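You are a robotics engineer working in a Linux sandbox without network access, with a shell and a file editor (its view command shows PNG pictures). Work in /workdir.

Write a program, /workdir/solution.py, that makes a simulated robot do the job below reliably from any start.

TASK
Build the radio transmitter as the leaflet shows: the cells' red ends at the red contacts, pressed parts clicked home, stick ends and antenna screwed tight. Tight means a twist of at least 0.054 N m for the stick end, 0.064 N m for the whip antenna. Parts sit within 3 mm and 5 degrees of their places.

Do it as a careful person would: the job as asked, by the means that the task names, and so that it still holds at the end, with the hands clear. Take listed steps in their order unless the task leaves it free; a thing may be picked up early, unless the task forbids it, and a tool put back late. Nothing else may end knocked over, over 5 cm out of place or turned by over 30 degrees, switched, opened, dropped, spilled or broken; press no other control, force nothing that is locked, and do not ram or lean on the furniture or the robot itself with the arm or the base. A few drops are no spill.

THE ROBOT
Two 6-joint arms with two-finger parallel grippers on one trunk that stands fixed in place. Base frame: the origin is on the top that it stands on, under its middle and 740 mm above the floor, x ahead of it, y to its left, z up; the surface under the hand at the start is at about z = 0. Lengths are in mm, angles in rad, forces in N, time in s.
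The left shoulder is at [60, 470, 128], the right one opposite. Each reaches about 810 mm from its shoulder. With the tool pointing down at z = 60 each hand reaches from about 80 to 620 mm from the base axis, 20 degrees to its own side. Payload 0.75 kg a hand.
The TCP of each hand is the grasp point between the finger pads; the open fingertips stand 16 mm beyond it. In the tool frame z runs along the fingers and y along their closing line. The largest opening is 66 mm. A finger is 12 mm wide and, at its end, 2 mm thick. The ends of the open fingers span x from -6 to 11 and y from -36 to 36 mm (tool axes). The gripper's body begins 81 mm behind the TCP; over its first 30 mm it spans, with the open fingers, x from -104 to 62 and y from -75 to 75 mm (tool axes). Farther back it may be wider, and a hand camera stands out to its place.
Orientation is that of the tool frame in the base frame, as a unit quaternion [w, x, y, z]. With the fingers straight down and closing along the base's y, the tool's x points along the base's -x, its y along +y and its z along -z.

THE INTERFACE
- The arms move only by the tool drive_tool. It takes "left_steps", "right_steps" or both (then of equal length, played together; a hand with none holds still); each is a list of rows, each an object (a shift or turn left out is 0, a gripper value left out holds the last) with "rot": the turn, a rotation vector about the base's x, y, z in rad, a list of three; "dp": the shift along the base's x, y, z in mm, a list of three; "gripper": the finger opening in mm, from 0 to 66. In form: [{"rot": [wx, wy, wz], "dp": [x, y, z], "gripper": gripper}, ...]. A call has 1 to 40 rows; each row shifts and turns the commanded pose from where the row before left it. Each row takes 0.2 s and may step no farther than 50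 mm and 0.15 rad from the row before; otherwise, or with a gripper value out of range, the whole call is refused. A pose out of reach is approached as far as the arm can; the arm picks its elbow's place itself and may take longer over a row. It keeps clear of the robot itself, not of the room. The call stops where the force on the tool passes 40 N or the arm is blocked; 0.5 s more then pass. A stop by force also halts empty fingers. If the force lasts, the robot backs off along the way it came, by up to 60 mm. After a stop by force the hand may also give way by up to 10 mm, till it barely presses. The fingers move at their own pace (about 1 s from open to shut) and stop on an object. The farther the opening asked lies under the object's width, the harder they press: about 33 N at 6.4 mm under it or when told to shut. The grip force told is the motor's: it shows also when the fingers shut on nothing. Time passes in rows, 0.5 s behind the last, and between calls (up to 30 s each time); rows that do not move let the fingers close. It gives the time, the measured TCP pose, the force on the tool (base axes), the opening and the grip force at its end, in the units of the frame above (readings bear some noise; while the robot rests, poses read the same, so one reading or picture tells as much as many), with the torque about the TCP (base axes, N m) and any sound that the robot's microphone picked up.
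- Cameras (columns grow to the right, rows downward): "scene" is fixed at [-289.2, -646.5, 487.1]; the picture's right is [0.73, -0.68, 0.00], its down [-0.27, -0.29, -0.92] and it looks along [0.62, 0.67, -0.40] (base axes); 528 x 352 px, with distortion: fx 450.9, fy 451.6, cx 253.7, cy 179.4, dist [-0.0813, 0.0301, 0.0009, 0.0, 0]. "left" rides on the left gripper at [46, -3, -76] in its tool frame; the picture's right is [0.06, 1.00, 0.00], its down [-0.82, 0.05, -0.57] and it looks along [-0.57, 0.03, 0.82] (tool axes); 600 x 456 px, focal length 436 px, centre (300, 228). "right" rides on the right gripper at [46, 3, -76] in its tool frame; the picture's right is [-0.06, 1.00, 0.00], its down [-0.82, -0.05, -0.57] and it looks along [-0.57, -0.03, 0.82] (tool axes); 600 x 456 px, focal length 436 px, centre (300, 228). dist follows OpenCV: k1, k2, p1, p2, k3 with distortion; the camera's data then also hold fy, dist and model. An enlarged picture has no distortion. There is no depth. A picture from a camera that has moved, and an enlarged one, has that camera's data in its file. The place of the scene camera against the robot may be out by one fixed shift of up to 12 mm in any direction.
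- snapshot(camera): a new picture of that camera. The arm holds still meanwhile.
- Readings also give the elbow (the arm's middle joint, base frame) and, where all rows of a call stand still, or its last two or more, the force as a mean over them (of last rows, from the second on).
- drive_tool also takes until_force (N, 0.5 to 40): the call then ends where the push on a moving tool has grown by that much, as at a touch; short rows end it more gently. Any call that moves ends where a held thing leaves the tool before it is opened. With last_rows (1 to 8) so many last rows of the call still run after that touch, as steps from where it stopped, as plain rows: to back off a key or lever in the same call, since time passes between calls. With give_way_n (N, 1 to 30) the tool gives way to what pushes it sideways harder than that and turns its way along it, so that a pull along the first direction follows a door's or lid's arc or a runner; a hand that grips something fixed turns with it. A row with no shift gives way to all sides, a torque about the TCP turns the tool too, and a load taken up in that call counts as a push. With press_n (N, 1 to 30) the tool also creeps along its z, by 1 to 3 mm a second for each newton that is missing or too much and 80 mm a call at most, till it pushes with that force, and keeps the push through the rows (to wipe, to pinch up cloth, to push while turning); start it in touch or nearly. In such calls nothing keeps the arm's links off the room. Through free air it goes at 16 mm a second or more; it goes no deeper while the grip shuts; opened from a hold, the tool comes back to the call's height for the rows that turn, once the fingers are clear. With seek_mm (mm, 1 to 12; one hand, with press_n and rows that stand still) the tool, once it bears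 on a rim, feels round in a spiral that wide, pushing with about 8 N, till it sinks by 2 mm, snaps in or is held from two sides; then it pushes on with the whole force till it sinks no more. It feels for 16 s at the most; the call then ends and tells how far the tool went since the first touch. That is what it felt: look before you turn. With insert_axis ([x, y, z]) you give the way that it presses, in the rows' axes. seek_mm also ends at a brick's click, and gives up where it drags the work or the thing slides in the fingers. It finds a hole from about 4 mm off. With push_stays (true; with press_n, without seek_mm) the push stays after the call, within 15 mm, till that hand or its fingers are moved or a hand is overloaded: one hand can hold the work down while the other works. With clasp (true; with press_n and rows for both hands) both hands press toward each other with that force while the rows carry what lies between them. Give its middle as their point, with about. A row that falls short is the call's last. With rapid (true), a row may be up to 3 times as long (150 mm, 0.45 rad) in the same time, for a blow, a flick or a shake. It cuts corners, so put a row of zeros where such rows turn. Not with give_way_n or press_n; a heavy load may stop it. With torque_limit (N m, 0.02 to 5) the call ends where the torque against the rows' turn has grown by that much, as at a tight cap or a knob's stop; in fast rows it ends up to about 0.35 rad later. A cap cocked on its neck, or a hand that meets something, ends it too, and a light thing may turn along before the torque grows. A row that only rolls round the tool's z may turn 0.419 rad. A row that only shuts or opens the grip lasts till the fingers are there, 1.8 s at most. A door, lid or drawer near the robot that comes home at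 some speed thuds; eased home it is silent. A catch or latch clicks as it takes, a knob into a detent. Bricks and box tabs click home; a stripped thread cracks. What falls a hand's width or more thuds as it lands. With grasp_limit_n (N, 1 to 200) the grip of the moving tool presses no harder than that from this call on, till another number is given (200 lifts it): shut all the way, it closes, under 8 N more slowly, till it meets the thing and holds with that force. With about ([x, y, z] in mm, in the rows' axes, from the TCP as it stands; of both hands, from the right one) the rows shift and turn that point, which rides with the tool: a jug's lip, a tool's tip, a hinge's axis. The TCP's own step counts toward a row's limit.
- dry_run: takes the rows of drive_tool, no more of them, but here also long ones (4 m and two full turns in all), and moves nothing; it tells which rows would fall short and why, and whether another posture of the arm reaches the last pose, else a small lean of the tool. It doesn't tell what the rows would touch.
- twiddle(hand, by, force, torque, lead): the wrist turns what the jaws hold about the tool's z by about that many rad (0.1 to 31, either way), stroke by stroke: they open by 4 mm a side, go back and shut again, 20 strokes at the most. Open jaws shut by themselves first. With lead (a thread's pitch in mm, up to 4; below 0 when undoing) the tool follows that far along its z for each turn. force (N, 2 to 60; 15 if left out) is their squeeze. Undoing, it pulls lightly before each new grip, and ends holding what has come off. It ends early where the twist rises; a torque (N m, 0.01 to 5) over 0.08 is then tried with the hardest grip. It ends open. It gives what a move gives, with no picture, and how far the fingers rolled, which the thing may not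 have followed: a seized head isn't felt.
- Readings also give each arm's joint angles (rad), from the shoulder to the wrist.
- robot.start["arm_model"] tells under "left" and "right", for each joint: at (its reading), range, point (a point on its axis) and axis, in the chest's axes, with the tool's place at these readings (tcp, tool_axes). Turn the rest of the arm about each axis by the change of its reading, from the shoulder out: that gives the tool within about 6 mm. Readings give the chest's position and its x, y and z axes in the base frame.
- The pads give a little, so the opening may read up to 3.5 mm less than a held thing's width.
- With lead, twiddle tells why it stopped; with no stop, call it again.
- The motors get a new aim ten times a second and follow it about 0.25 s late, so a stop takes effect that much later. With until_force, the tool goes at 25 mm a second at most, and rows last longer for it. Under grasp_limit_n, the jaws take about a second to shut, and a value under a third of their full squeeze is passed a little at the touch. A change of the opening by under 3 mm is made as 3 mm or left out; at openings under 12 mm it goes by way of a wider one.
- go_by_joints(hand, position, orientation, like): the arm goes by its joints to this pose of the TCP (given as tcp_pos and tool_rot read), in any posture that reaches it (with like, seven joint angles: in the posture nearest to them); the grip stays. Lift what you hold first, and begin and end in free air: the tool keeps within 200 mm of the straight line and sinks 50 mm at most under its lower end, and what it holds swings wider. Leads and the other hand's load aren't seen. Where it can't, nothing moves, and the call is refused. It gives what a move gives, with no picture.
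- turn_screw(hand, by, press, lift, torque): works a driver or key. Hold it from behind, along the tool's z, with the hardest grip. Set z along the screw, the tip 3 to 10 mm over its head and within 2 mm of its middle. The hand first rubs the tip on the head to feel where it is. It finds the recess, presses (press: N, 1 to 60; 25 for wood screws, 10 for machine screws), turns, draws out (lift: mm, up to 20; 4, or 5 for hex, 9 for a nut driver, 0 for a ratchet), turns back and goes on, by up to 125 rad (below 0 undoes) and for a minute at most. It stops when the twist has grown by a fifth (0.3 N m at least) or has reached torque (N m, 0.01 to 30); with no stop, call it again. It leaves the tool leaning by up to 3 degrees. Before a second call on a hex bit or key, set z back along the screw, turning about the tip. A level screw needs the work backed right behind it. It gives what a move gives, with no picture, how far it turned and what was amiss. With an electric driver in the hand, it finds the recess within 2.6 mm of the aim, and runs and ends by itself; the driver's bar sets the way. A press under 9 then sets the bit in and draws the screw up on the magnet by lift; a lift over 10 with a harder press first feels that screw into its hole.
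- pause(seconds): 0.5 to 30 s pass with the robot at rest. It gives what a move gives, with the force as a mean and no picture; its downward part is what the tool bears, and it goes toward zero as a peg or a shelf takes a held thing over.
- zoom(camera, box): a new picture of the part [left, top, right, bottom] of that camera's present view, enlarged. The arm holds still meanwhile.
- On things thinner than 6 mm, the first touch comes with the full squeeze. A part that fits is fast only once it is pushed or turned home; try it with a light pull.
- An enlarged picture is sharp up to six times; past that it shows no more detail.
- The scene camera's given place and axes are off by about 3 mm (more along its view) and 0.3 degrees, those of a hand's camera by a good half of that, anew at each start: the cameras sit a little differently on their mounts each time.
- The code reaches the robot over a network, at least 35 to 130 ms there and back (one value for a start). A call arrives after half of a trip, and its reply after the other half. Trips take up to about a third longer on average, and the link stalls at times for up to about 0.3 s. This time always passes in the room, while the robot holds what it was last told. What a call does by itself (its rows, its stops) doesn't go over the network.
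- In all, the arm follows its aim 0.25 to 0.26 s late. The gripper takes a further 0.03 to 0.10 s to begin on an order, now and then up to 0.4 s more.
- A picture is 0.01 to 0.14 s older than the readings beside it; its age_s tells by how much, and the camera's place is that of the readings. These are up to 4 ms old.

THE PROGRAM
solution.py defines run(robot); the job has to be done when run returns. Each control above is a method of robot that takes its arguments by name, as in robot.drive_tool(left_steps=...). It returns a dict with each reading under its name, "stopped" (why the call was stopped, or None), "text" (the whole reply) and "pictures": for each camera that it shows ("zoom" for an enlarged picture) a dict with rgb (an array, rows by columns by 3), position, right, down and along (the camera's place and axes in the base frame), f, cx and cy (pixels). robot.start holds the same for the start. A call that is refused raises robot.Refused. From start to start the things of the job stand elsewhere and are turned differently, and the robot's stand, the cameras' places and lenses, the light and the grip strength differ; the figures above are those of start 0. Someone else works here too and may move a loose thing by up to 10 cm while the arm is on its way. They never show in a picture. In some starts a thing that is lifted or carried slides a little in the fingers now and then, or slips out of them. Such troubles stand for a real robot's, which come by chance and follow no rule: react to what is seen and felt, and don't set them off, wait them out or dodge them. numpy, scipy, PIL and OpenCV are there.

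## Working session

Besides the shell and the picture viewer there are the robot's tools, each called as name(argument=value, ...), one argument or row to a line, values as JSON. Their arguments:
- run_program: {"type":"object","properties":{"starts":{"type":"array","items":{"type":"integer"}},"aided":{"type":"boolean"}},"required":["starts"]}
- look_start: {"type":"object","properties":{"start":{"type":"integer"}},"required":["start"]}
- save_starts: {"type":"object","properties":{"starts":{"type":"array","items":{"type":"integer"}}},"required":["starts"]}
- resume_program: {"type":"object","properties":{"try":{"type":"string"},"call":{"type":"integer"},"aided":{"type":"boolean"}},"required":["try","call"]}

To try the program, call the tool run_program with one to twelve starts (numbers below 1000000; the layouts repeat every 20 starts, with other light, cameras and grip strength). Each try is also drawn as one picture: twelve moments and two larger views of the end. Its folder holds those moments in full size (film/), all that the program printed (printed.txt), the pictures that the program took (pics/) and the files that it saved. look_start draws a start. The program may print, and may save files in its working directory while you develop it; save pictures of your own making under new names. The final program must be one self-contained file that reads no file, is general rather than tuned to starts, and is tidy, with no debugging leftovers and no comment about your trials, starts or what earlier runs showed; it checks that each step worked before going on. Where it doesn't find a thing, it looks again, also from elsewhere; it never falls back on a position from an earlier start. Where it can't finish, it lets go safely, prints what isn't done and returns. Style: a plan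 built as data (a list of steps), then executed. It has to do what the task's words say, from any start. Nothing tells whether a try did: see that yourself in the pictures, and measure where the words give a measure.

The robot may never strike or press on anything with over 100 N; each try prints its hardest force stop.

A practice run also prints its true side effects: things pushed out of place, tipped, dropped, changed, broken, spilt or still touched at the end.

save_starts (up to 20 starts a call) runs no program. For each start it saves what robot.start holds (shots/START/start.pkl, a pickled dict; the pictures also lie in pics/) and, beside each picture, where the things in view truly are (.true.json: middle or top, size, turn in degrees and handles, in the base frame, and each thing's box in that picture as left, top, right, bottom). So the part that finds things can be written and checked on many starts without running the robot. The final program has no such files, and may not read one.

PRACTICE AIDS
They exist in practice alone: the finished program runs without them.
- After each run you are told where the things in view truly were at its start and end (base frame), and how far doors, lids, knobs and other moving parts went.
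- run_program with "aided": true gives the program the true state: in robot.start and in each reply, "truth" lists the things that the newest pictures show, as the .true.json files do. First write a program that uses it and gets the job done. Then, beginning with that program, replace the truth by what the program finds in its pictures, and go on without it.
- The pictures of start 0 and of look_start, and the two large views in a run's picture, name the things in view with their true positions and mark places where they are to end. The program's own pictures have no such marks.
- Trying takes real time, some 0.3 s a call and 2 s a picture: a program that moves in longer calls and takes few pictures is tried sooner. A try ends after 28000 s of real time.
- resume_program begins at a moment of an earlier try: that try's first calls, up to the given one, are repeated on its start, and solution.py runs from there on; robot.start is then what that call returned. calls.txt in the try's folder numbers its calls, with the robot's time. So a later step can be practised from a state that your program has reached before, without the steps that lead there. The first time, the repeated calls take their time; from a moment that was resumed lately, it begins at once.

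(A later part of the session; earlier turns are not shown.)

```bash
cd /workdir/dev; cat shapes.py arm.py
```

```text
from geom import *

# ---------------------------------------------------------------- the kit's shapes, each about the middle of its foot


def case_floor():
    """What lies inside the open case."""
    solids = [slab((-82, 82), (-60, 60), (3, 6.5), "green"), slab((-10, 10), (25, 33), (6.5, 7), "blind")]
    solids += fence((0, 16), (14.5, 18.5), 2.6, (6.5, 11.5), (1.5, 2.5), "black")
    for side, paint in ((-1, "red"), (1, "blue")):
        solids += fence((50 * side, 20), (23.4, 23.4), 2.7, (6.5, 14.55), (1.5, 2.5), paint)
        for end, contact in ((1, "red"), (-1, "black")):
            solids.append(bar([(33.15, 6.5), (37.6, 6.5), (37.6, 25.5), (36.6, 25.5), (33.15, 23.8)], (-8, 8), contact,
                              flat(42 * side, -38, 0, (1 - end) * math.pi / 2)))
            x = 42 * side + 22 * end
            solids.append(slab((x - 3, x + 3), (-47.25, -28.75), (6.5, 10.25), "grey"))
            solids += [bar([(9.25, 6.5), (12.5, 6.5), (12.5, 21.8), (11.5, 21.8), (9.25, 18.8)], (-3, 3), "grey",
                           flat(x, -38, 0, k * math.pi / 2)) for k in (-1, 1)]
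    return solids


def case_shell():
    """The case's walls and the three posts that stand out of it."""
    solids = [bar([(near - 3, 3), (near, 3), (near, 30), (near - 3, 30)], (8 - half, half - 8), "black",
                  flat(0, 0, 0, k * math.pi / 2)) for k, (near, half) in enumerate([(88, 66), (66, 88)] * 2)]
    for side in (-1, 1):
        solids.append(slab(sorted((88 * side, 94 * side)), (-50, 42), (0, 28), "blind"))
        solids += [slab(sorted((80 * side, 88 * side)), sorted((58 * end, 66 * end)), (0, 30), "blind")
                   for end in (-1, 1)]
        solids += [lathe([(5.5, 6.5), (5.5, 30), (4, 35)], "blind", (74 * side, 54), 12),
                   lathe([(2.76, 30), (2.76, 41.8), (1.76, 42.8)], "steel", (74 * side, 54), 24)]
    return solids + [lathe([(6, 6.5), (6, 30)], "blind", (0, 54), 12), lathe([(4.77, 30), (4.77, 35.1)], "yellow", (0, 54), 24),
                     lathe([(3.08, 35.1), (3.08, 41.9), (2.08, 42.9)], "yellow", (0, 54), 24)]


def gimbal_shape(paint):
    ring = lathe([(20.2, 20.8), (20.2, 29.6), (19, 30.8)], paint, sides=48,
                 holes=[lathe([(15.95, 20.8), (15.95, 30.8)], paint, sides=48)])
    return [slab((-22.9, 22.9), (-22.9, 22.9), (0, 20.8), "black", 0.6), ring,
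            lathe([(13.5, 20.8), (13.5, 28.6), (9.5, 30.8), (4.5, 32.6)], "black"),
            lathe([(4.5, 28), (4.5, 35.6)], "black", sides=16),
            lathe([(2.05, 35.6), (2.05, 43.1), (0.85, 44.3)], "steel", sides=16),
            *(lathe([(1.9, 20), (1.9, 21.5)], "white", (x, y), 16) for x in (-19.2, 19.2) for y in (-19.2, 19.2))]


def plate_shape():
    holes = [lathe([(r, 0), (r, 3.1)], "white", at, 48 if r > 10 else 24)
             for r, at in ((20.9, (-50, 20)), (20.9, (50, 20)), (5.15, (-74, 54)), (5.15, (74, 54)), (5.55, (0, 54)))]
    return [slab((-88, 88), (-66, 66), (0, 3.1), "white", 7.1, holes), slab((-12, 12), (-9, 33), (3.1, 16.2), "white", 3),
            lathe([(6, 15), (6, 16.25)], "black", (0, 20)), *fence((0, -36), (29.5, 15.5), 2.6, (3.1, 6.85), (1.5, 2.5), "black")]


MODULE = [slab((-13.07, 13.07), (-17.05, 17.05), (3.3, 14.5), "orange", 0.5), slab((-14.05, 14.05), (-18, 18), (0, 3.3), "black"),
          *(slab((x - 0.95, x + 0.95), (-15.05, 15.05), (14.5, 17.75), "orange") for x in range(-10, 11, 5))]
SCREEN = [slab((-29, 29), (-14.9, 14.9), (0, 11.5), "black", 0.3), slab((-25.15, 25.15), (-11.55, 11.55), (11, 11.9), "white")]
CELL = [solid.moved(pose(9 * Z, rot(Y * math.pi / 2))) for solid in (
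    lathe([(8.1, -32.4), (8.87, -31.6), (8.87, 22.3)], "green", sides=40),
    lathe([(9, 22.3), (9, 31.4), (8.2, 32.2)], "red", sides=40),
    lathe([(4.1, 32.2), (4.1, 32.5)], "white", sides=24), lathe([(7.2, -32.5), (7.2, -31.4)], "white"))]
KNOB = [lathe([(8.5, 0), (8.5, 13.9)], "yellow", sides=48), lathe([(8.1, 13.9), (7.2, 15)], "yellow bevel", sides=48),
        lathe([(7.2, 14.9), (7.2, 15.02)], "yellow top", sides=48)]
STICK = [lathe([(6, 0), (6, 19)], "steel", sides=40), lathe([(5.65, 19), (5, 20)], "steel bevel", sides=40),
         lathe([(5, 19.9), (5, 20.02)], "steel top", sides=40)]
LYING_STICK = [lathe([(5.95, -9.5), (5.95, 9.5)], "steel", sides=40).moved(pose(6 * Z, rot(Y * math.pi / 2)))]
ANTENNA = [lathe([(7.3, 0), (7.65, 0.6), (7.65, 13.25), (7.3, 13.85)], "yellow", sides=40),
           lathe([(5.87, 13.85), (4.65, 65.5), (3, 69)], "black")]
FINGER = Solid([(8.1, 0.3, 16), (-2.1, 0.3, 16), (8.1, 1.9, 16), (-2.1, 1.9, 16), (24, 0.3, -60), (-15, 0.3, -60),
                (29, 25, -60), (-15, 25, -60)], "black")
FINGERS = [FINGER, Solid(FINGER.points * (1, -1, 1), "black")]
from kin import *
from fit import *
from shapes import *

# ---------------------------------------------------------------- moving and looking

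SAG = np.array([0, -15, -8, 0, 0, 0]) * 1e-3  # a resting joint's command minus its angle
PLAY = np.array([2, 9, 5, 2, 2.5, 2.5]) * 1e-3  # how far friction lets the command run ahead of that
STIFFNESS = np.array([70, 265, 235, 30, 50, 10]) * 1e3  # N mm a radian
HAND_CORNERS = np.array([(x, y, z) for x in (-104, 62) for y in (-75, 75) for z in (-81, -130)]
                        + [(x, y, 16) for x in (-3, 9) for y in (-36, 36)], float)


class Trouble(Exception):
    """A step did not go as it should."""


def turn_of(quaternion):
    return Rotation.from_quat(np.roll(quaternion, -1)).as_matrix()


def camera_of(data):
    axes = np.array([data["right"], data["down"], data["along"]]).T
    return pose(data["position"], Rotation.from_matrix(axes).as_matrix())


def overreach(tool):
    """How far the hand stands out beyond the far edge of the work, where the leaflet leans."""
    corners = apply(tool, HAND_CORNERS)
    return max(0.0, float((corners[:, 0] - 0.45 * corners[:, 2]).max()) - 395)


class Arm:
    """One arm with its camera. Poses are true ones: the readings put right by the calibration."""

    def __init__(self, robot, side):
        self.robot, self.side, self.sign = robot, side, 1 if side == "left" else -1
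        self.bias, self.way = np.zeros(6), np.zeros(6)
        self.held, self.heard, self.sightings, self.floor = None, [], [], 85.0
        self.views, self.gone = [], None  # the last survey of its side of the table, and points on what has left since
        self.frame = np.eye(4)  # from where the other arm sees the case to where this one does
        self.take(robot.start)
        self.read_mount = inv(forward(side, self.read)) @ camera_of(robot.start["pictures"][side])
        self.mount, self.lens = self.read_mount, Picture(robot.start["pictures"][side])

    def take(self, reply):
        side, sign = self.side, -self.sign
        q = np.array(reply[side + "_joint angles"])[[0, 1, 3, 4, 5, 6]] * (sign, 1, 1, sign, 1, sign)
        miss = np.r_[reply[side + "_tcp_pos"] - forward(side, q)[:3, 3], np.zeros(6)]
        self.read = q + np.linalg.lstsq(np.vstack([jacobian(side, q)[:3], 200 * np.eye(6)]), miss, rcond=None)[0]
        self.width, self.force = reply[side + "_width"], np.array(reply[side + "_contact_force"])
        self.reply = reply
        self.heard += [line[7:] for line in reply["text"].splitlines() if line.startswith("heard: ")]
        [note("   SAID", side, l[:150]) for l in reply["text"].splitlines() if not l.startswith(("left_", "right_", "chest", "time", "stops so", "left joints", "right joints", "pict"))] if reply is not self.robot.start else 0  # dev
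        return reply

    @property
    def tool(self):
        return forward(self.side, self.read + self.bias)

    @property
    def eye(self):
        return self.tool @ self.mount

    def margin(self, tool):
        """How far the joints are from their limits at a pose, in rad."""
        q = backward(self.side, tool) - self.bias
        return float(min((q - LIMITS[0]).min(), (LIMITS[1] - q).min()))

    def drive(self, rows, **options):
        reply = self.take(self.robot.drive_tool(**{self.side + "_steps": rows}, **options))
        if self.held and self.width < self.held.width * 0.6 - 1:
            name, self.held = self.held.kind.name, None
            raise Trouble("the %s slipped out of the fingers" % name)
        return reply

    def move(self, goal, pace=45.0, opening=None, **options):
        """One straight move, with each joint's sag and friction allowed for."""
        want = backward(self.side, goal) - self.bias

        def along(start, end, shares):
            """Poses on the straight line, drawn toward the joints' own path as far as the reach asks for it."""
            a, b = forward(self.side, start)[:3, 3], forward(self.side, end)[:3, 3]
            for bow in (0, 0.5, 1):
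                path = [forward(self.side, start + t * (end - start)) for t in shares]
                path = [pose(bow * p[:3, 3] + (1 - bow) * (a + t * (b - a)), p[:3, :3]) for t, p in zip(shares, path)]
                elbows = [backward(self.side, p)[2] for p in path]
                if min(elbows) > min(start[2], end[2], LIMITS[0, 2] + 0.1) - 0.02:
                    break
            return path

        arrival = want - backward(self.side, along(self.read, want, [0.8])[0])
        way = np.where(np.abs(want - self.read) > 6e-4, np.sign(arrival), self.way)
        start, end = self.read + SAG + PLAY * self.way, want + SAG + PLAY * way
        steps = np.array([offset(a, b) for a, b in pairwise(along(start, end, np.linspace(0, 1, 9)))])
        count = int(8 * max(np.linalg.norm(steps[:, :3], axis=1).max() / pace,
                            np.linalg.norm(steps[:, 3:], axis=1).max() / 0.135)) + 1
        rows = [{"dp": list(step[:3]), "rot": list(step[3:])}
                for step in (offset(a, b) for a, b in pairwise(along(start, end, np.linspace(0, 1, count + 1))))]
        if opening is not None:
            rows[0]["gripper"] = float(opening)
        self.way = way
        rows.append({})
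        for first in range(0, len(rows), 40):
            reply = self.drive(rows[first:first + 40], **options)
            if reply["stopped"]:
                break
        return reply

    def shift(self, step, turn=(0, 0, 0), pace=20.0, **options):
        """A plain shift of the command, for short ways."""
        before, rows = self.read, int(max(norm(step) / pace, norm(turn) / 0.1)) + 1
        reply = self.drive([{"dp": list(np.divide(step, rows)), "rot": list(np.divide(turn, rows))}] * rows, **options)
        self.way = np.where(np.abs(self.read - before) > 2e-3, np.sign(self.read - before), self.way)
        return reply

    def lowest(self, tool):
        """How far the hand, with what it holds, reaches below the TCP."""
        points = [HAND_CORNERS] + ([apply(self.held.in_hand, self.held.corners)] if self.held else [])
        return float(-(np.vstack(points) @ tool[2, :3]).min())

    def travel(self, goal, floor=None, opening=None):
        """Goes to the goal: up, across with the hand above the floor height, and down."""
        here, floor = self.tool, floor or self.floor
        if norm(offset(here, goal)[:2]) > 12 or norm(offset(here, goal)[3:]) > 0.15:
            ends = [pose(Z * max(0.0, floor + self.lowest(t) - t[2, 3])) @ t for t in (here, goal)]
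            if ends[0][2, 3] > here[2, 3] + 5:
                self.move(ends[0], pace=25)
            if ends[1][2, 3] > goal[2, 3] + 5:
                self.move(ends[1], opening=opening)
        reply = self.move(goal, pace=30 if self.held else 45, opening=opening)
        note("travel short", self.side, reply["stopped"], offset(self.tool, goal)) if reply["stopped"] or "reach" in reply["text"] else None  # dev
        if reply["stopped"] or norm(offset(self.tool, goal)[:3]) > 25:
            raise Trouble("the %s hand was held up on its way" % self.side)

    def descend(self, goal, heights, turn=True):
        """Comes down onto the goal by way of these heights, put right at each. False if something is in the way."""
        rest = self.force
        for k, height in enumerate(heights):
            miss = offset(self.tool, pose(Z * height) @ goal)
            self.shift(miss[:3], miss[3:] * (turn and k == 0 and norm(miss[3:]) > 0.008))
            note("   down", height, offset(pose(Z * height) @ goal, self.tool) * DEG, self.force)  # dev
            if self.reply["stopped"] or (self.force[2] - rest[2] > 9 and self.tool[2, 3] - goal[2, 3] > height + 2):
                return False
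        return True

    def comfort(self, tool):
        """How well a pose suits the arm: joints off their limits, the hand away from the leaflet, a short way."""
        margin = self.margin(tool)
        roll = abs(backward(self.side, tool)[5] - self.read[5])
        return min(margin, 0.2) - (margin < 0) - 0.005 * overreach(tool) - 0.008 * roll

    def gaze(self, point, distance, azimuths=np.arange(12) * math.pi / 6, leans=(0.6, 0.45), spare=(0,)):
        """The most comfortable pose in which the camera looks at the point; lean 0.6 looks straight down.

        spare lists by how much the distance may grow where the arm has no room otherwise.
        """
        options = []
        for azimuth, lean, more in product(azimuths, leans, spare):
            turn = grip_turn(azimuth, lean)
            tool = pose(point - turn @ (self.mount[:3, 2] * (distance + more) + self.mount[:3, 3]), turn)
            options.append((self.comfort(tool) - 0.001 * more - 0.2 * abs(lean - leans[0]) - (overreach(tool) > 5), tool))
        score, tool = max(options, key=lambda o: o[0])
        return tool if score > -0.5 else None

    def give(self):
        """How the soft joints let the tool shift and turn for each newton that pushes it up."""
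        slope = jacobian(self.side, self.read)
        return slope @ (slope[2] / STIFFNESS)

    def press(self, level, entered, most):
        """Pushes straight down till something clicks or the load is `most`; lightly while the TCP is more than
        `entered` above its level at the end of the way.

        Under the load the tool would drift and lean, so the command is led against that. The push is taken off
        again. Gives how far above `level` the TCP was under the load.
        """
        give, up = self.give(), np.eye(6)[2]
        softness, drift = give[2], give / give[2] - up
        lag = led = blocked = 0.0
        while not self.heard and self.force[2] < 36 and self.tool[2, 3] > level - 4 \
                and lag < softness * (most if self.tool[2, 3] < level + entered else min(most, 8)):
            height, down = self.tool[2, 3], 1.5 + blocked
            step = -down * up - drift * (lag + blocked * down - led)
            led = lag + blocked * down
            if self.drive([{"dp": list(step[:3]), "rot": list(step[3:])}, {}])["stopped"]:
                return self.tool[2, 3] - level
            blocked = np.clip(1 - (height - self.tool[2, 3]) / down, 0, 1)
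            lag = max(0.0, lag + down - (height - self.tool[2, 3]))
            note("   press", lag / softness, self.tool[2, 3] - level, self.tool[:2, 3], self.force, self.width)  # dev
        height, step = self.tool[2, 3], lag * up + led * drift
        self.shift(step[:3], step[3:], pace=5)
        return height - level

    def lean(self, force):
        """Bears down with so many newtons more. Gives the turn that the command now has against the tool."""
        step = -self.give() * force
        self.shift(step[:3], step[3:], pace=3)
        return rot(step[3:])

    def twist(self, angle, lead):
        """Turns the held part clockwise about its own axis. Gives the torque that it meets."""
        axis = lead @ forward(self.side, self.read + SAG + PLAY * self.way)[:3, 2]
        about, rows = forward(self.side, self.read)[:3, 0] * self.held.in_hand[0, 3], int(angle / 0.15) + 1
        self.drive([{"rot": list(axis * angle / rows)}] * rows + [{}, {}], about=list(about))
        return self.reply[self.side + "_torque"][2]

    def torque(self):
        """The torque about the upright, as a mean of several readings."""
        return float(np.mean([self.drive([{}, {}])[self.side + "_torque"][2] for _ in range(4)]))

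    def grip(self, opening, squeeze=200):
        self.drive([{"gripper": float(opening)}, {}], grasp_limit_n=squeeze)

    def let_go(self, opening, lift=35.0):
        self.held = None
        self.grip(min(66, opening))
        self.shift(lift * Z, pace=10)

    def picture(self, points=None):
        """A picture from the hand's camera, enlarged round the points if they are given."""
        if points is None:
            data = self.robot.snapshot(camera=self.side)["pictures"][self.side]
        else:
            size = self.lens.size
            pixels = np.clip(self.lens.project(apply(inv(self.eye), points)), 0, size)
            half = size / 2 * np.clip((np.ptp(pixels, axis=0) / size).max(), 0.25, 1.0)
            middle = np.clip((pixels.min(0) + pixels.max(0)) / 2, half, size - half)
            box = [int(round(v)) for v in (*(middle - half), *(middle + half))]
            data = self.robot.zoom(camera=self.side, box=box)["pictures"]["zoom"]
        self.read = backward(self.side, camera_of(data) @ inv(self.read_mount))
        self.last = data  # dev
        return Picture(data)

    def blinds(self):
        """The fingers, and what they hold, in the camera's frame."""
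        tool = inv(self.mount)
        out = [([finger], tool @ flat(0, sign * (self.width / 2 - 1.5), 1.5)) for finger, sign in zip(FINGERS, (1, -1))]
        return out + ([(self.held.solids, tool @ self.held.in_hand)] if self.held else [])

    def calibrate(self):
        """Finds the joints' bias and the camera's mount from the sightings of the case, which lies flat on the table.

        Sightings are kept in one list for each place where the case stood. Gives the last of those places.
        """
        doubt = np.r_[np.radians([1, 1, 1.2, 3, 3, 3]), [1.5] * 3, [0.005] * 3, 1.0, [1e3, 1e3, 10] * len(self.sightings)]
        values, columns = np.zeros(len(doubt)), range(13, len(doubt), 3)
        for k, ((read, found), *_) in zip(columns, self.sightings):
            case = forward(self.side, read + self.bias) @ self.mount @ found.at
            values[k:k + 3] = *case[:2, 3], heading(case[:3, 0])
        for stage in range(6):
            weights, pull = np.diag(doubt ** -2.0), -values * doubt ** -2.0 * (np.arange(len(doubt)) < 13)
            for k, read, found in ((k, *sighting) for k, series in zip(columns, self.sightings) for sighting in series):
                tool, axes, points = chain(self.side, read + values[:6])
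                eye = tool @ nudge(self.read_mount, values[6:12])
                case, own = eye @ found.at, tool[:3, :3].T
                slope = np.zeros((6, len(doubt)))
                slope[:, :6] = np.c_[np.cross(axes, case[:3, 3] - points), axes].T
                slope[:3, 6:9] = own.T
                slope[:, 9:12] = np.c_[np.cross(own, case[:3, 3] - eye[:3, 3]), own].T
                slope[[2, 0, 1, 5], [12, k, k + 1, k + 2]] = -1
                miss = offset(case, flat(*values[k:k + 2], values[12], values[k + 2]))
                trust = loosen(in_axes(found.weights, eye), 0.3, 0.12)
                trust /= 1 + max(0.0, miss @ trust @ miss / 20 - 1) * (stage > 2)
                weights += slope.T @ trust @ slope
                pull += slope.T @ trust @ miss
            values += np.linalg.solve(weights, pull)
        self.bias, self.mount = values[:6], nudge(self.read_mount, values[6:12])
        return flat(*values[-3:-1], values[12], values[-1])
```

```bash
cd /workdir/dev; cat find.py parts.py bench.py devtools.py
```

```text
from arm import *

# ---------------------------------------------------------------- finding things


class View:
    """A hand camera's picture, with the place it was taken from and what stands in its way."""

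    def __init__(self, arm, points=None):
        self.picture = arm.picture(points)
        self.arm, self.read, self.blinds = arm, arm.read, arm.blinds()
        self.data = arm.last  # dev
        VIEWS.append(self)  # dev

    @property
    def eye(self):
        return forward(self.arm.side, self.read + self.arm.bias) @ self.arm.mount

    def ground(self, height, pitch):
        """A grid on the table under what the picture shows at that height."""
        eye = self.eye
        drop = eye[2, 3] - height
        return ground_grid(eye[:3, 3] + eye[:3, 2] * drop / -eye[2, 2], 300 * drop / self.picture.f, pitch, 3)

    def colours(self, points, layer=None):
        """The colours at points in the room, and whether those are in sight."""
        seen = apply(inv(self.eye), points)
        pixels = self.picture.project(seen)
        clear = np.all((pixels > 1) & (pixels < self.picture.size - 1), axis=-1) & (seen[..., 2] > 20)
        rays = self.picture.rays(pixels[clear])
        free = np.ones(len(rays), bool)
        for solids, at in self.blinds:
            free &= first_hits(solids, at, rays)[0] < 0
        clear[clear] = free
        return self.picture.colours(pixels, layer), clear

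    def fit(self, solids, guess, doubt, hold, spacing=7.0, blinds=()):
        """Fits a shape that the weights `hold` (room axes) tie to the guess."""
        back = inv(self.eye)
        found = fit_shape(solids, back @ guess, [self.picture], doubt, (back @ guess, in_axes(hold, back)),
                          self.blinds + [(others, back @ at) for others, at in blinds], spacing)
        found.place, found.hold = self.eye @ found.at, loosen(in_axes(found.weights, self.eye), 0.4, 0.2)
        return found


def ground_grid(centre, half, pitch, z):
    x, y = np.meshgrid(*(c + pitch * np.arange(-int(half / pitch), int(half / pitch) + 1) for c in centre[:2]))
    return np.dstack([x, y, np.full_like(x, z)])


def stencil(solids, rest):
    """A resting shape seen from above, a pixel to the mm: each paint's mask and height, and the shape's surround."""
    corners = apply(rest, np.vstack([s.points for s in solids]))
    grid = ground_grid((0, 0), np.linalg.norm(corners[:, :2], axis=1).max() + 8, 1.0, 0.0)
    rays = grid.reshape(-1, 3) - 5000 * Z
    hits, depths = first_hits(solids, pose(-5000 * Z) @ rest, rays / np.linalg.norm(rays, axis=1, keepdims=True))
    paints = np.array([s.paint.split()[0] for s in solids] + ["none"])[hits].reshape(grid.shape[:2])
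    window = cv2.dilate(np.uint8(paints != "none"), cv2.getStructuringElement(cv2.MORPH_ELLIPSE, (13, 13))) > 0
    masks = {p: paints == p for p in np.unique(paints) if p not in ("none", "blind", "grey")}
    masks = {p: m for p, m in masks.items() if m.sum() > 0.025 * window.sum()}
    return masks, {p: 5000 - float(np.median(depths[m.ravel()])) for p, m in masks.items()}, window


def spots(views, solids, rest, period, count=4):
    """Where a shape lying as `rest` may be in the views: (score, pose), the best first.

    period: the turn after which the shape looks the same, 0 if it is round.
    """
    masks, heights, window = stencil(solids, rest)
    pitch = 3.0 if len(window) > 150 else 1.5
    middle, size = (len(window) - 1) / 2, int(len(window) / pitch) // 2 * 2 + 1
    yaws = np.arange(0, period - 0.01, math.radians(10 if len(window) > 55 else 22.5)) if period else [0.0]
    shares = {p: m.sum() ** 0.5 / sum(other.sum() ** 0.5 for other in masks.values()) for p, m in masks.items()}
    stamps = {}
    for paint, mask in masks.items():
        rim = blur(mask, 1.0) - blur(mask, 2 * pitch)
        stamps[paint] = blur(mask / mask.sum() - (window & ~mask) / (window & ~mask).sum(), 1.0), rim / np.abs(rim).sum()
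    kernels = []
    for yaw in yaws:
        turn = pitch * rot(-Z * yaw)[:2, :2]
        warp = np.c_[turn, middle - turn @ [size // 2, size // 2]]
        kernels.append({p: [cv2.warpAffine(s, warp, (size, size), flags=cv2.WARP_INVERSE_MAP | cv2.INTER_LINEAR) * pitch ** 2
                            for s in pair] for p, pair in stamps.items()})
    found = []
    for view in views:
        eye = view.eye
        grid = view.ground(min(heights.values()), pitch)
        clear = view.colours(grid + min(heights.values()) * Z)[1]
        if clear.sum() < 100:
            continue
        scores = np.zeros((len(yaws),) + clear.shape)
        for paint, height in heights.items():
            layer = np.float32(tone(paint, view.picture.rgb))
            tones = view.picture.colours(view.picture.project(apply(inv(eye), grid + height * Z)), layer)
            tones = np.float32(np.where(clear, tones, np.median(tones[clear])))
            rims = np.tanh((tones - blur(tones, 2.0)) / 0.04) * clear
            for score, kernel in zip(scores, kernels):
                area, rim = kernel[paint]
                score += shares[paint] * (np.tanh(cv2.filter2D(tones, -1, area) / 0.3) + cv2.filter2D(rims, -1, rim)) / 2
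        found += peaks(scores * clear, grid, yaws, rest)
    return best_apart(found, count)


def peaks(scores, grid, yaws, rest):
    best = scores.max(0)
    return [(float(best[row, column]), flat(*grid[row, column], yaws[scores[:, row, column].argmax()]) @ rest)
            for row, column in np.argwhere((best >= cv2.dilate(best, np.ones((11, 11)))) & (best > 0.08))]


def best_apart(found, count):
    kept = []
    for spot in sorted(found, key=lambda s: -s[0]):
        if len(kept) < count and all(norm(spot[1][:2, 3] - other[1][:2, 3]) > 12 for other in kept):
            kept.append(spot)
    return kept


def knurled_spots(views, lying, count=4):
    """Where a stick end may be. Steel has no colour, so it goes by the run of the edges: stripes, or a ring."""
    points = ground_grid((0, 0), 18, 1.0, 0.0)[..., :2] @ (1, 1j)
    yaws, stamps = np.arange(24 if lying else 1) * math.pi / 24, []
    for yaw in yaws:
        along, across = np.abs((points / np.exp(1j * yaw)).real), np.abs((points / np.exp(1j * yaw)).imag)
        if lying:
            zones = (-0.6, (along < 9) & (across < 5.5)), (0.4, np.exp(-(along - 10) ** 2) * (across < 5)), \
                (0.3, (along > 12) & (across < 6))
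        else:
            zones = (1.1, np.exp(-2 * (np.abs(points) - 5.6) ** 2)),
        turn = np.exp(2j * (yaw if lying else np.angle(points)))
        stamps.append(turn * sum(weight * zone / zone.sum() for weight, zone in zones))
    found, height = [], 6 if lying else 20
    for view in views:
        light = blur(np.log(view.picture.raw.mean(-1) + 12), 0.3 + 0.25 * view.picture.f / view.eye[2, 3])
        fine = view.ground(height, 0.5)
        light = view.picture.colours(view.picture.project(apply(inv(view.eye), fine + height * Z)), light)
        slope = np.gradient(light, axis=1) + 1j * np.gradient(light, axis=0)
        run = slope ** 2 / (np.abs(slope) ** 2 + (0.012 + 3 * np.median(np.abs(slope))) ** 2)
        clear = view.colours(fine[::2, ::2] + height * Z)[1]
        run = [blur(part, 0.8)[::2, ::2] * clear for part in (run.real, run.imag)]
        scores = np.array([cv2.filter2D(run[0], -1, s.real) + cv2.filter2D(run[1], -1, s.imag) for s in stamps])
        found += peaks(scores * clear, fine[::2, ::2], yaws, np.eye(4))
    return best_apart(found, count)


def stripes(view, place):
    """Puts the place of a lying stick end right by its stripes, keeping its height. Gives it, and how striped it is."""
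    grid = ground_grid((0, 0), 16, 0.1, 6.0)
    for stage in range(4):
        light = view.picture.colours(view.picture.project(apply(inv(view.eye) @ place, grid)), view.picture.raw).mean(-1)
        if stage % 2 == 0:
            slope = np.gradient(blur(light[100:-100, 100:-100], 1.5))
            place = place @ flat(0, 0, 0, np.angle(((slope[0] - 1j * slope[1]) ** 2).sum()) / 2)
            continue
        ripple = light - cv2.GaussianBlur(light, (1, 9), 1)
        profile = ripple[:, 100:-100].mean(1)
        row = np.convolve(np.minimum(np.abs(profile), 2.5), np.ones(127), "valid").argmax()
        ripple, profile = ripple[row:row + 127], profile[row:row + 127]
        likeness = np.clip(profile @ ripple / (profile @ profile + 1e-6), 0, 0.6) / 0.6
        column = np.convolve(likeness, np.ones(191), "valid").argmax()
        place = place @ flat(*grid[row + 63, column + 95, :2])
        grid[..., 2] += np.sqrt(np.maximum(36 - grid[..., 1] ** 2, 0))
    inside = np.abs(np.arange(len(likeness)) - column - 95) <= 95
    covered = np.convolve(np.abs(profile) > 0.4, np.ones(7), "same") > 0
    in_sight = view.colours(apply(place, grid[120:201:20, 60:261:20]))[1]
    return place, float((likeness[inside].mean() - likeness[~inside].mean()) * covered.mean() * in_sight.mean()) ** 2
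from find import *

# ---------------------------------------------------------------- the kit's parts


def pinch(point, turn):
    """The tool's pose that has the point between the fingertips."""
    return pose(point - turn @ (3, 0, 16), turn)


class Kind:
    """A sort of part.

    side: the arm on whose side it is laid out. period: the turn after which it is the same again (0: round).
    grips: (the point between the fingertips, the width there, the azimuths that the hand may have).
    entry: how far above its place it meets its seat. rest: how it lies on a flat top.
    axle: the height of the axis that it rolls on. beyond: how far its middle should lie beyond the fingers,
    seen from the hand's camera, for the best view of it and of its seat.
    """

    proof, likeness = 0.55, 1.0  # the share of its outline that proves it; the score it has among spots

    def __init__(self, name, solids, side, period, grips, entry, leans=(0, 0.25, -0.25), rest=np.eye(4), axle=0.0,
                 beyond=0.0):
        self.name, self.solids, self.side, self.period, self.grips = name, solids, side, period, grips
        self.entry, self.leans, self.rest, self.axle, self.beyond = entry, leans, rest, axle, beyond
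        self.points = cloud(solids)
        low, high = self.points.min(0), self.points.max(0)
        self.corners = np.array([(x, y, z) for x in (low[0], high[0]) for y in (low[1], high[1]) for z in (low[2], high[2])])
        self.radius = float(np.linalg.norm(self.points[:, :2], axis=1).max())

    def spots(self, views, count):
        return spots(views, self.solids, self.rest, self.period, count)

    def fit(self, view, guess, doubt, hold):
        found = view.fit(self.solids, guess, doubt, hold)
        found.place = self.level(found.place)
        return found

    def grasps(self):
        """The TCP's poses in the part's frame, each with the width that the fingers meet."""
        for point, width, azimuths in self.grips:
            for turn in (grip_turn(azimuth, lean) for azimuth in azimuths for lean in self.leans):
                yield pinch(point, turn), width

    def box(self, place, border):
        """Points that frame the part at a place, with a border round it."""
        return np.vstack([apply(place, self.corners) + (x, y, 0) for x in (-border, border) for y in (-border, border)])

    def level(self, place):
        """The same place for a part that rolls on its axle, with its z as upright as can be."""
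        if not self.axle:
            return place
        x = place[:3, 0]
        y = unit(np.cross(Z, x))
        return pose(apply(place, self.axle * Z) - self.axle * np.cross(x, y), np.c_[x, y, np.cross(x, y)])

    def turns(self):
        return [flat(0, 0, 0, yaw) for yaw in np.arange(0, 6.28, self.period or math.pi / 8)]


class Knurled(Kind):
    """A stick end, upright or lying; it is found by its edges and stripes."""

    proof = 0.7

    @property
    def likeness(self):
        return 0.5 if self.axle else 0.8

    def spots(self, views, count):
        return knurled_spots(views, bool(self.axle), count)

    def fit(self, view, guess, doubt, hold):
        if not self.axle:
            return super().fit(view, guess, doubt, hold)
        place, share = stripes(view, guess)
        found = Fit(inv(view.eye) @ place, share, 100, hold)
        found.place, found.hold = place, hold
        return found


class Part:
    """A part that has been found: its place in the room, and its pose in the hand while it is held."""

    def __init__(self, kind, place, hold):
        self.kind, self.solids, self.corners = kind, kind.solids, kind.corners
        self.place, self.hold, self.in_hand, self.seat = place, hold, None, None


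ALONG, ACROSS, ROUND = (0, math.pi), (math.pi / 2, -math.pi / 2), np.arange(16) * math.pi / 8
CASE_FLOOR, CASE_SHELL = case_floor(), case_shell()
WALL_GRIPS = [((0, -64.5, 19), 3, ALONG), ((-28, 64.5, 19), 3, ALONG), ((28, 64.5, 19), 3, ALONG)]
BOSS_GRIPS = [((0, 3, 36), 24, ACROSS)]
CELL = Kind("cell", CELL, "right", 2 * math.pi, [((x, 0, 4), 17.7, ALONG) for x in range(-27, 28, 3)], 16,
            axle=9, beyond=6)
MODULE = Kind("radio module", MODULE, "left", math.pi, [((0, y, 7.5), 26.1, ACROSS) for y in (-9, 0, 9)]
              + [((x, 0, 9.5), 34.1, ALONG) for x in (-6, 0, 6)], 5)
RED, BLUE = (Kind(paint + " gimbal", gimbal_shape(paint), "right", math.pi / 2, [((0, 0, 11), 45.8, ALONG + ACROSS)], 8)
             for paint in ("red", "blue"))
PLATE = Kind("face plate", plate_shape(), "left", 2 * math.pi, [((0, 3, 6), 24, ACROSS)], 8, rest=pose(8 * Z))
SCREEN = Kind("screen", SCREEN, "left", math.pi, [((x, 0, 5.5), 29.8, ALONG) for x in range(-21, 22, 7)]
              + [((0, 0, 5.5), 58, ACROSS)], 4)
KNOB = Kind("trim knob", KNOB, "right", 0, [((0, 0, 4), 17, ROUND)], 9)
STICK = Knurled("stick end", STICK, "right", 0, [((0, 0, 7), 12, ROUND)], 9, (0,))
LYING_STICK = Knurled("stick end", LYING_STICK, "right", math.pi,
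                      [((x, 0, 3), 12, ALONG) for x in (-5, 0, 5)] + [((0, 0, 3), 20, ACROSS)], 0, axle=6)
ANTENNA = Kind("whip antenna", ANTENNA, "right", 0, [((0, 0, 3.5), 15.3, ROUND)], 8, (0,))
from parts import *

# ---------------------------------------------------------------- knowing the bench

CASE_BOX = [slab((-96, 96), (-68, 68), (0, 36), "blind"), slab((-85, 85), (10, 64), (36, 64), "blind")]
TABLE = ground_grid((300, 0), 540, 3.0, 8.0)[:, 100:-100]


class Bench:
    """The two arms and what is known of the case and of the table round it."""

    def __init__(self, robot):
        self.arms = self.left, self.right = Arm(robot, "left"), Arm(robot, "right")
        self.case, self.solids, self.points = None, CASE_FLOOR + CASE_SHELL, cloud(CASE_FLOOR + CASE_SHELL)
        self.busy = None

    def other(self, arm):
        return self.left if arm is self.right else self.right

    def use(self, arm):
        """Clears the other arm out of the way, and lets this one see for itself where the case is, if it is free."""
        if self.busy is not arm:
            self.park(self.other(arm))
            self.busy = arm
            if arm.sightings:
                before = flat(*self.case[:3, 3], heading(self.case[:3, 0]))
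                if arm.held:
                    self.case = arm.frame @ before
                else:
                    self.find_case(arm)
                    miss = offset(before, self.case)
                    if norm(miss[:3]) < 12 and abs(miss[5]) < 0.05:
                        arm.frame, self.other(arm).frame = self.case @ inv(before), before @ inv(self.case)
        return arm

    def park(self, arm):
        arm.travel(pose((260, 440 * arm.sign, 200), grip_turn(math.pi)), floor=125)

    def find_case(self, arm):
        """Looks down from high up, at one place after another, till it sees the case."""
        places = [(290, 20), (250, -40), (250, 90), (370, 60), (370, -50), (180, 20), (290, -170), (290, 200)]
        hold = spread((15, 15, 3), (1, 1, 5)) if arm.sightings else spread(15, 5)
        for x, y in ([self.case[:2, 3]] if self.case is not None else []) + places:
            for height in (300, 280, 230):
                goal = arm.gaze(np.array([x, y, 10.0]), height, leans=(0.6, 0.45, 0.3))
                if goal is None:
                    break
                arm.travel(goal, opening=66)
                view = View(arm)
                candidates = spots([view], self.solids, np.eye(4), 2 * math.pi, 2)
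                for score, at in candidates:
                    found = max((view.fit(self.solids, raised(at, dz), 8, hold, 10) for dz in ((-3,) if arm.sightings else (-3, -15, 9))),
                                key=lambda f: f.share)
                    note("case?", arm.side, score, found.share, found.count, found.place[:3, 3], heading(found.place[:3, 0]) * 57.3)  # dev
                    if found.share > 0.5 and found.count > 100:
                        self.case = flat(*found.place[:3, 3], heading(found.place[:3, 0]))
                        return view, found
                if not candidates or candidates[0][0] < 0.12:
                    break
                x, y = candidates[0][1][:2, 3]
        raise Trouble("the case is not to be seen")

    def study_case(self, arm, angles):
        """Calibrates the arm on the case, seen with the wrist at the given rolls and leans."""
        self.use(arm)
        lost = True
        for roll, lean in angles:
            if lost:
                view, found = self.find_case(arm)
                arm.sightings.append([(view.read, found)])
                self.case = arm.calibrate()
            azimuth = heading(SHOULDER[arm.side] - self.case[:3, 3]) + roll
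            goal = arm.gaze(self.case[:3, 3] + 10 * Z, 200, azimuth + np.linspace(-0.45, 0.45, 7), (lean,))
            lost = False
            if goal is not None:
                arm.travel(goal)
                view = View(arm)
                found = view.fit(self.solids, self.case, 5, spread(15, 5))
                note("study", arm.side, roll, lean, found.share, found.count, offset(self.case, found.place) * DEG)  # dev
                lost = found.share < 0.5 or found.count < 80
                if not lost:
                    arm.sightings[-1].append((view.read, found))
                    self.case = arm.calibrate()
        if lost:
            self.find_case(arm)

    def survey(self, arm):
        """Pictures of the arm's side of the table from above, the case left out."""
        self.use(arm)
        arm.views, arm.gone = [], np.zeros((0, 3))
        for x, y in (200, 90), (370, 90), (380, 230), (200, 230), (230, 370), (390, 370):
            goal = arm.gaze(np.array([x, arm.sign * y, 0.0]), 280, leans=(0.6, 0.45, 0.3))
            if goal is None:
                continue
            arm.travel(goal, opening=66)
            view = View(arm)
            view.blinds.append((CASE_BOX, inv(view.eye) @ self.case))
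            view.case = self.case
            arm.views.append(view)

    def open_space(self):
        """For each point of TABLE, how far it is from anything but the case."""
        seen, taken = np.zeros((2,) + TABLE.shape[:2], bool)
        for view in self.left.views + self.right.views:
            creases, clear = view.colours(TABLE, view.picture.creases())
            seen |= clear | (np.abs(apply(inv(view.case), TABLE)[..., :2]) < (125, 100)).all(-1)
            taken |= (cv2.erode(np.uint8(clear), np.ones((5, 5))) > 0) & (creases > 0.5)
        seen = cv2.morphologyEx(np.uint8(seen), cv2.MORPH_CLOSE, np.ones((15, 15))) > 0
        return 3 * cv2.distanceTransform(np.uint8(seen & ~taken), cv2.DIST_L2, 5)
def save_overlay(view, solids, found, tag, n=[0]):  # dev
    if not LOG: return  # dev
    pic = view.picture; im = view.data["rgb"].copy(); n[0] += 1  # dev
    P, N, a, b = outline(solids, found.at, pic, view.blinds, 5)  # dev
    if len(P):  # dev
        px = pic.project(apply(found.at, P)); sh, st = match(pic, px, N, a, b, 2.5)  # dev
        for p, s, t in zip(px, sh, st): cv2.circle(im, (int(p[0]), int(p[1])), 1, (0, 255, 255) if (t > 0.05 and abs(s) < 1.0 + pic.f / 1500) else (255, 0, 255), -1)  # dev
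    cv2.imwrite("o%03d_%s.jpg" % (n[0], tag), im[..., ::-1]); note("      pic", n[0])  # dev
class Counted:  # dev
    t = 0  # dev
    def __init__(s, robot): s.r, s.n, s.start, s.Refused, s.last = robot, 0, robot.start, robot.Refused, robot.start  # dev
    def __getattr__(s, name):  # dev
        def call(**k):  # dev
            s.n += 1; s.last = getattr(s.r, name)(**k); s.t = s.last.get("time", s.t); return s.last  # dev
        return call  # dev
def dump_state(b, tag, **more):  # dev
    if not LOG: return  # dev
    import io  # dev
    names = {id(v): k for k, v in globals().items() if isinstance(v, Kind)}; names[id(b.left.robot)] = "ROBOT"  # dev
    class P(pickle.Pickler):  # dev
        def persistent_id(s, o): return names.get(id(o)) or ("class " + o.__name__ if isinstance(o, type) and o.__name__ in globals() and o.__module__ == Kind.__module__ else None)  # dev
        def reducer_override(s, o):  # dev
            if type(o).__module__ == Kind.__module__ and not callable(o): return object.__new__, (type(o),), {k: v for k, v in o.__dict__.items() if k not in ("reply", "last", "data")}  # dev
            return NotImplemented  # dev
    keep = [(v, v.picture) for v in b.left.views+b.right.views]  # dev
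    for v in b.left.views+b.right.views: v.picture = dict(rgb=np.uint8(v.picture.raw), f=v.picture.f, cx=v.picture.middle[0], cy=v.picture.middle[1])  # dev
    with open("state_%s.pkl" % tag, "wb") as f: P(f).dump((b, more))  # dev
    for v, p in keep: v.picture = p  # dev
    note("STATE", tag, "call", b.left.robot.n)  # dev
def load_state(robot, path):  # dev
    class U(pickle.Unpickler):  # dev
        def persistent_load(s, k): return robot if k == "ROBOT" else globals()[k.split()[-1]]  # dev
    b, more = U(open(path, "rb")).load()  # dev
    for v in b.left.views+b.right.views: v.data = v.picture; v.picture = Picture(v.picture)  # dev
    for a in b.arms: a.reply = robot.start  # dev
    return b, more  # dev
```

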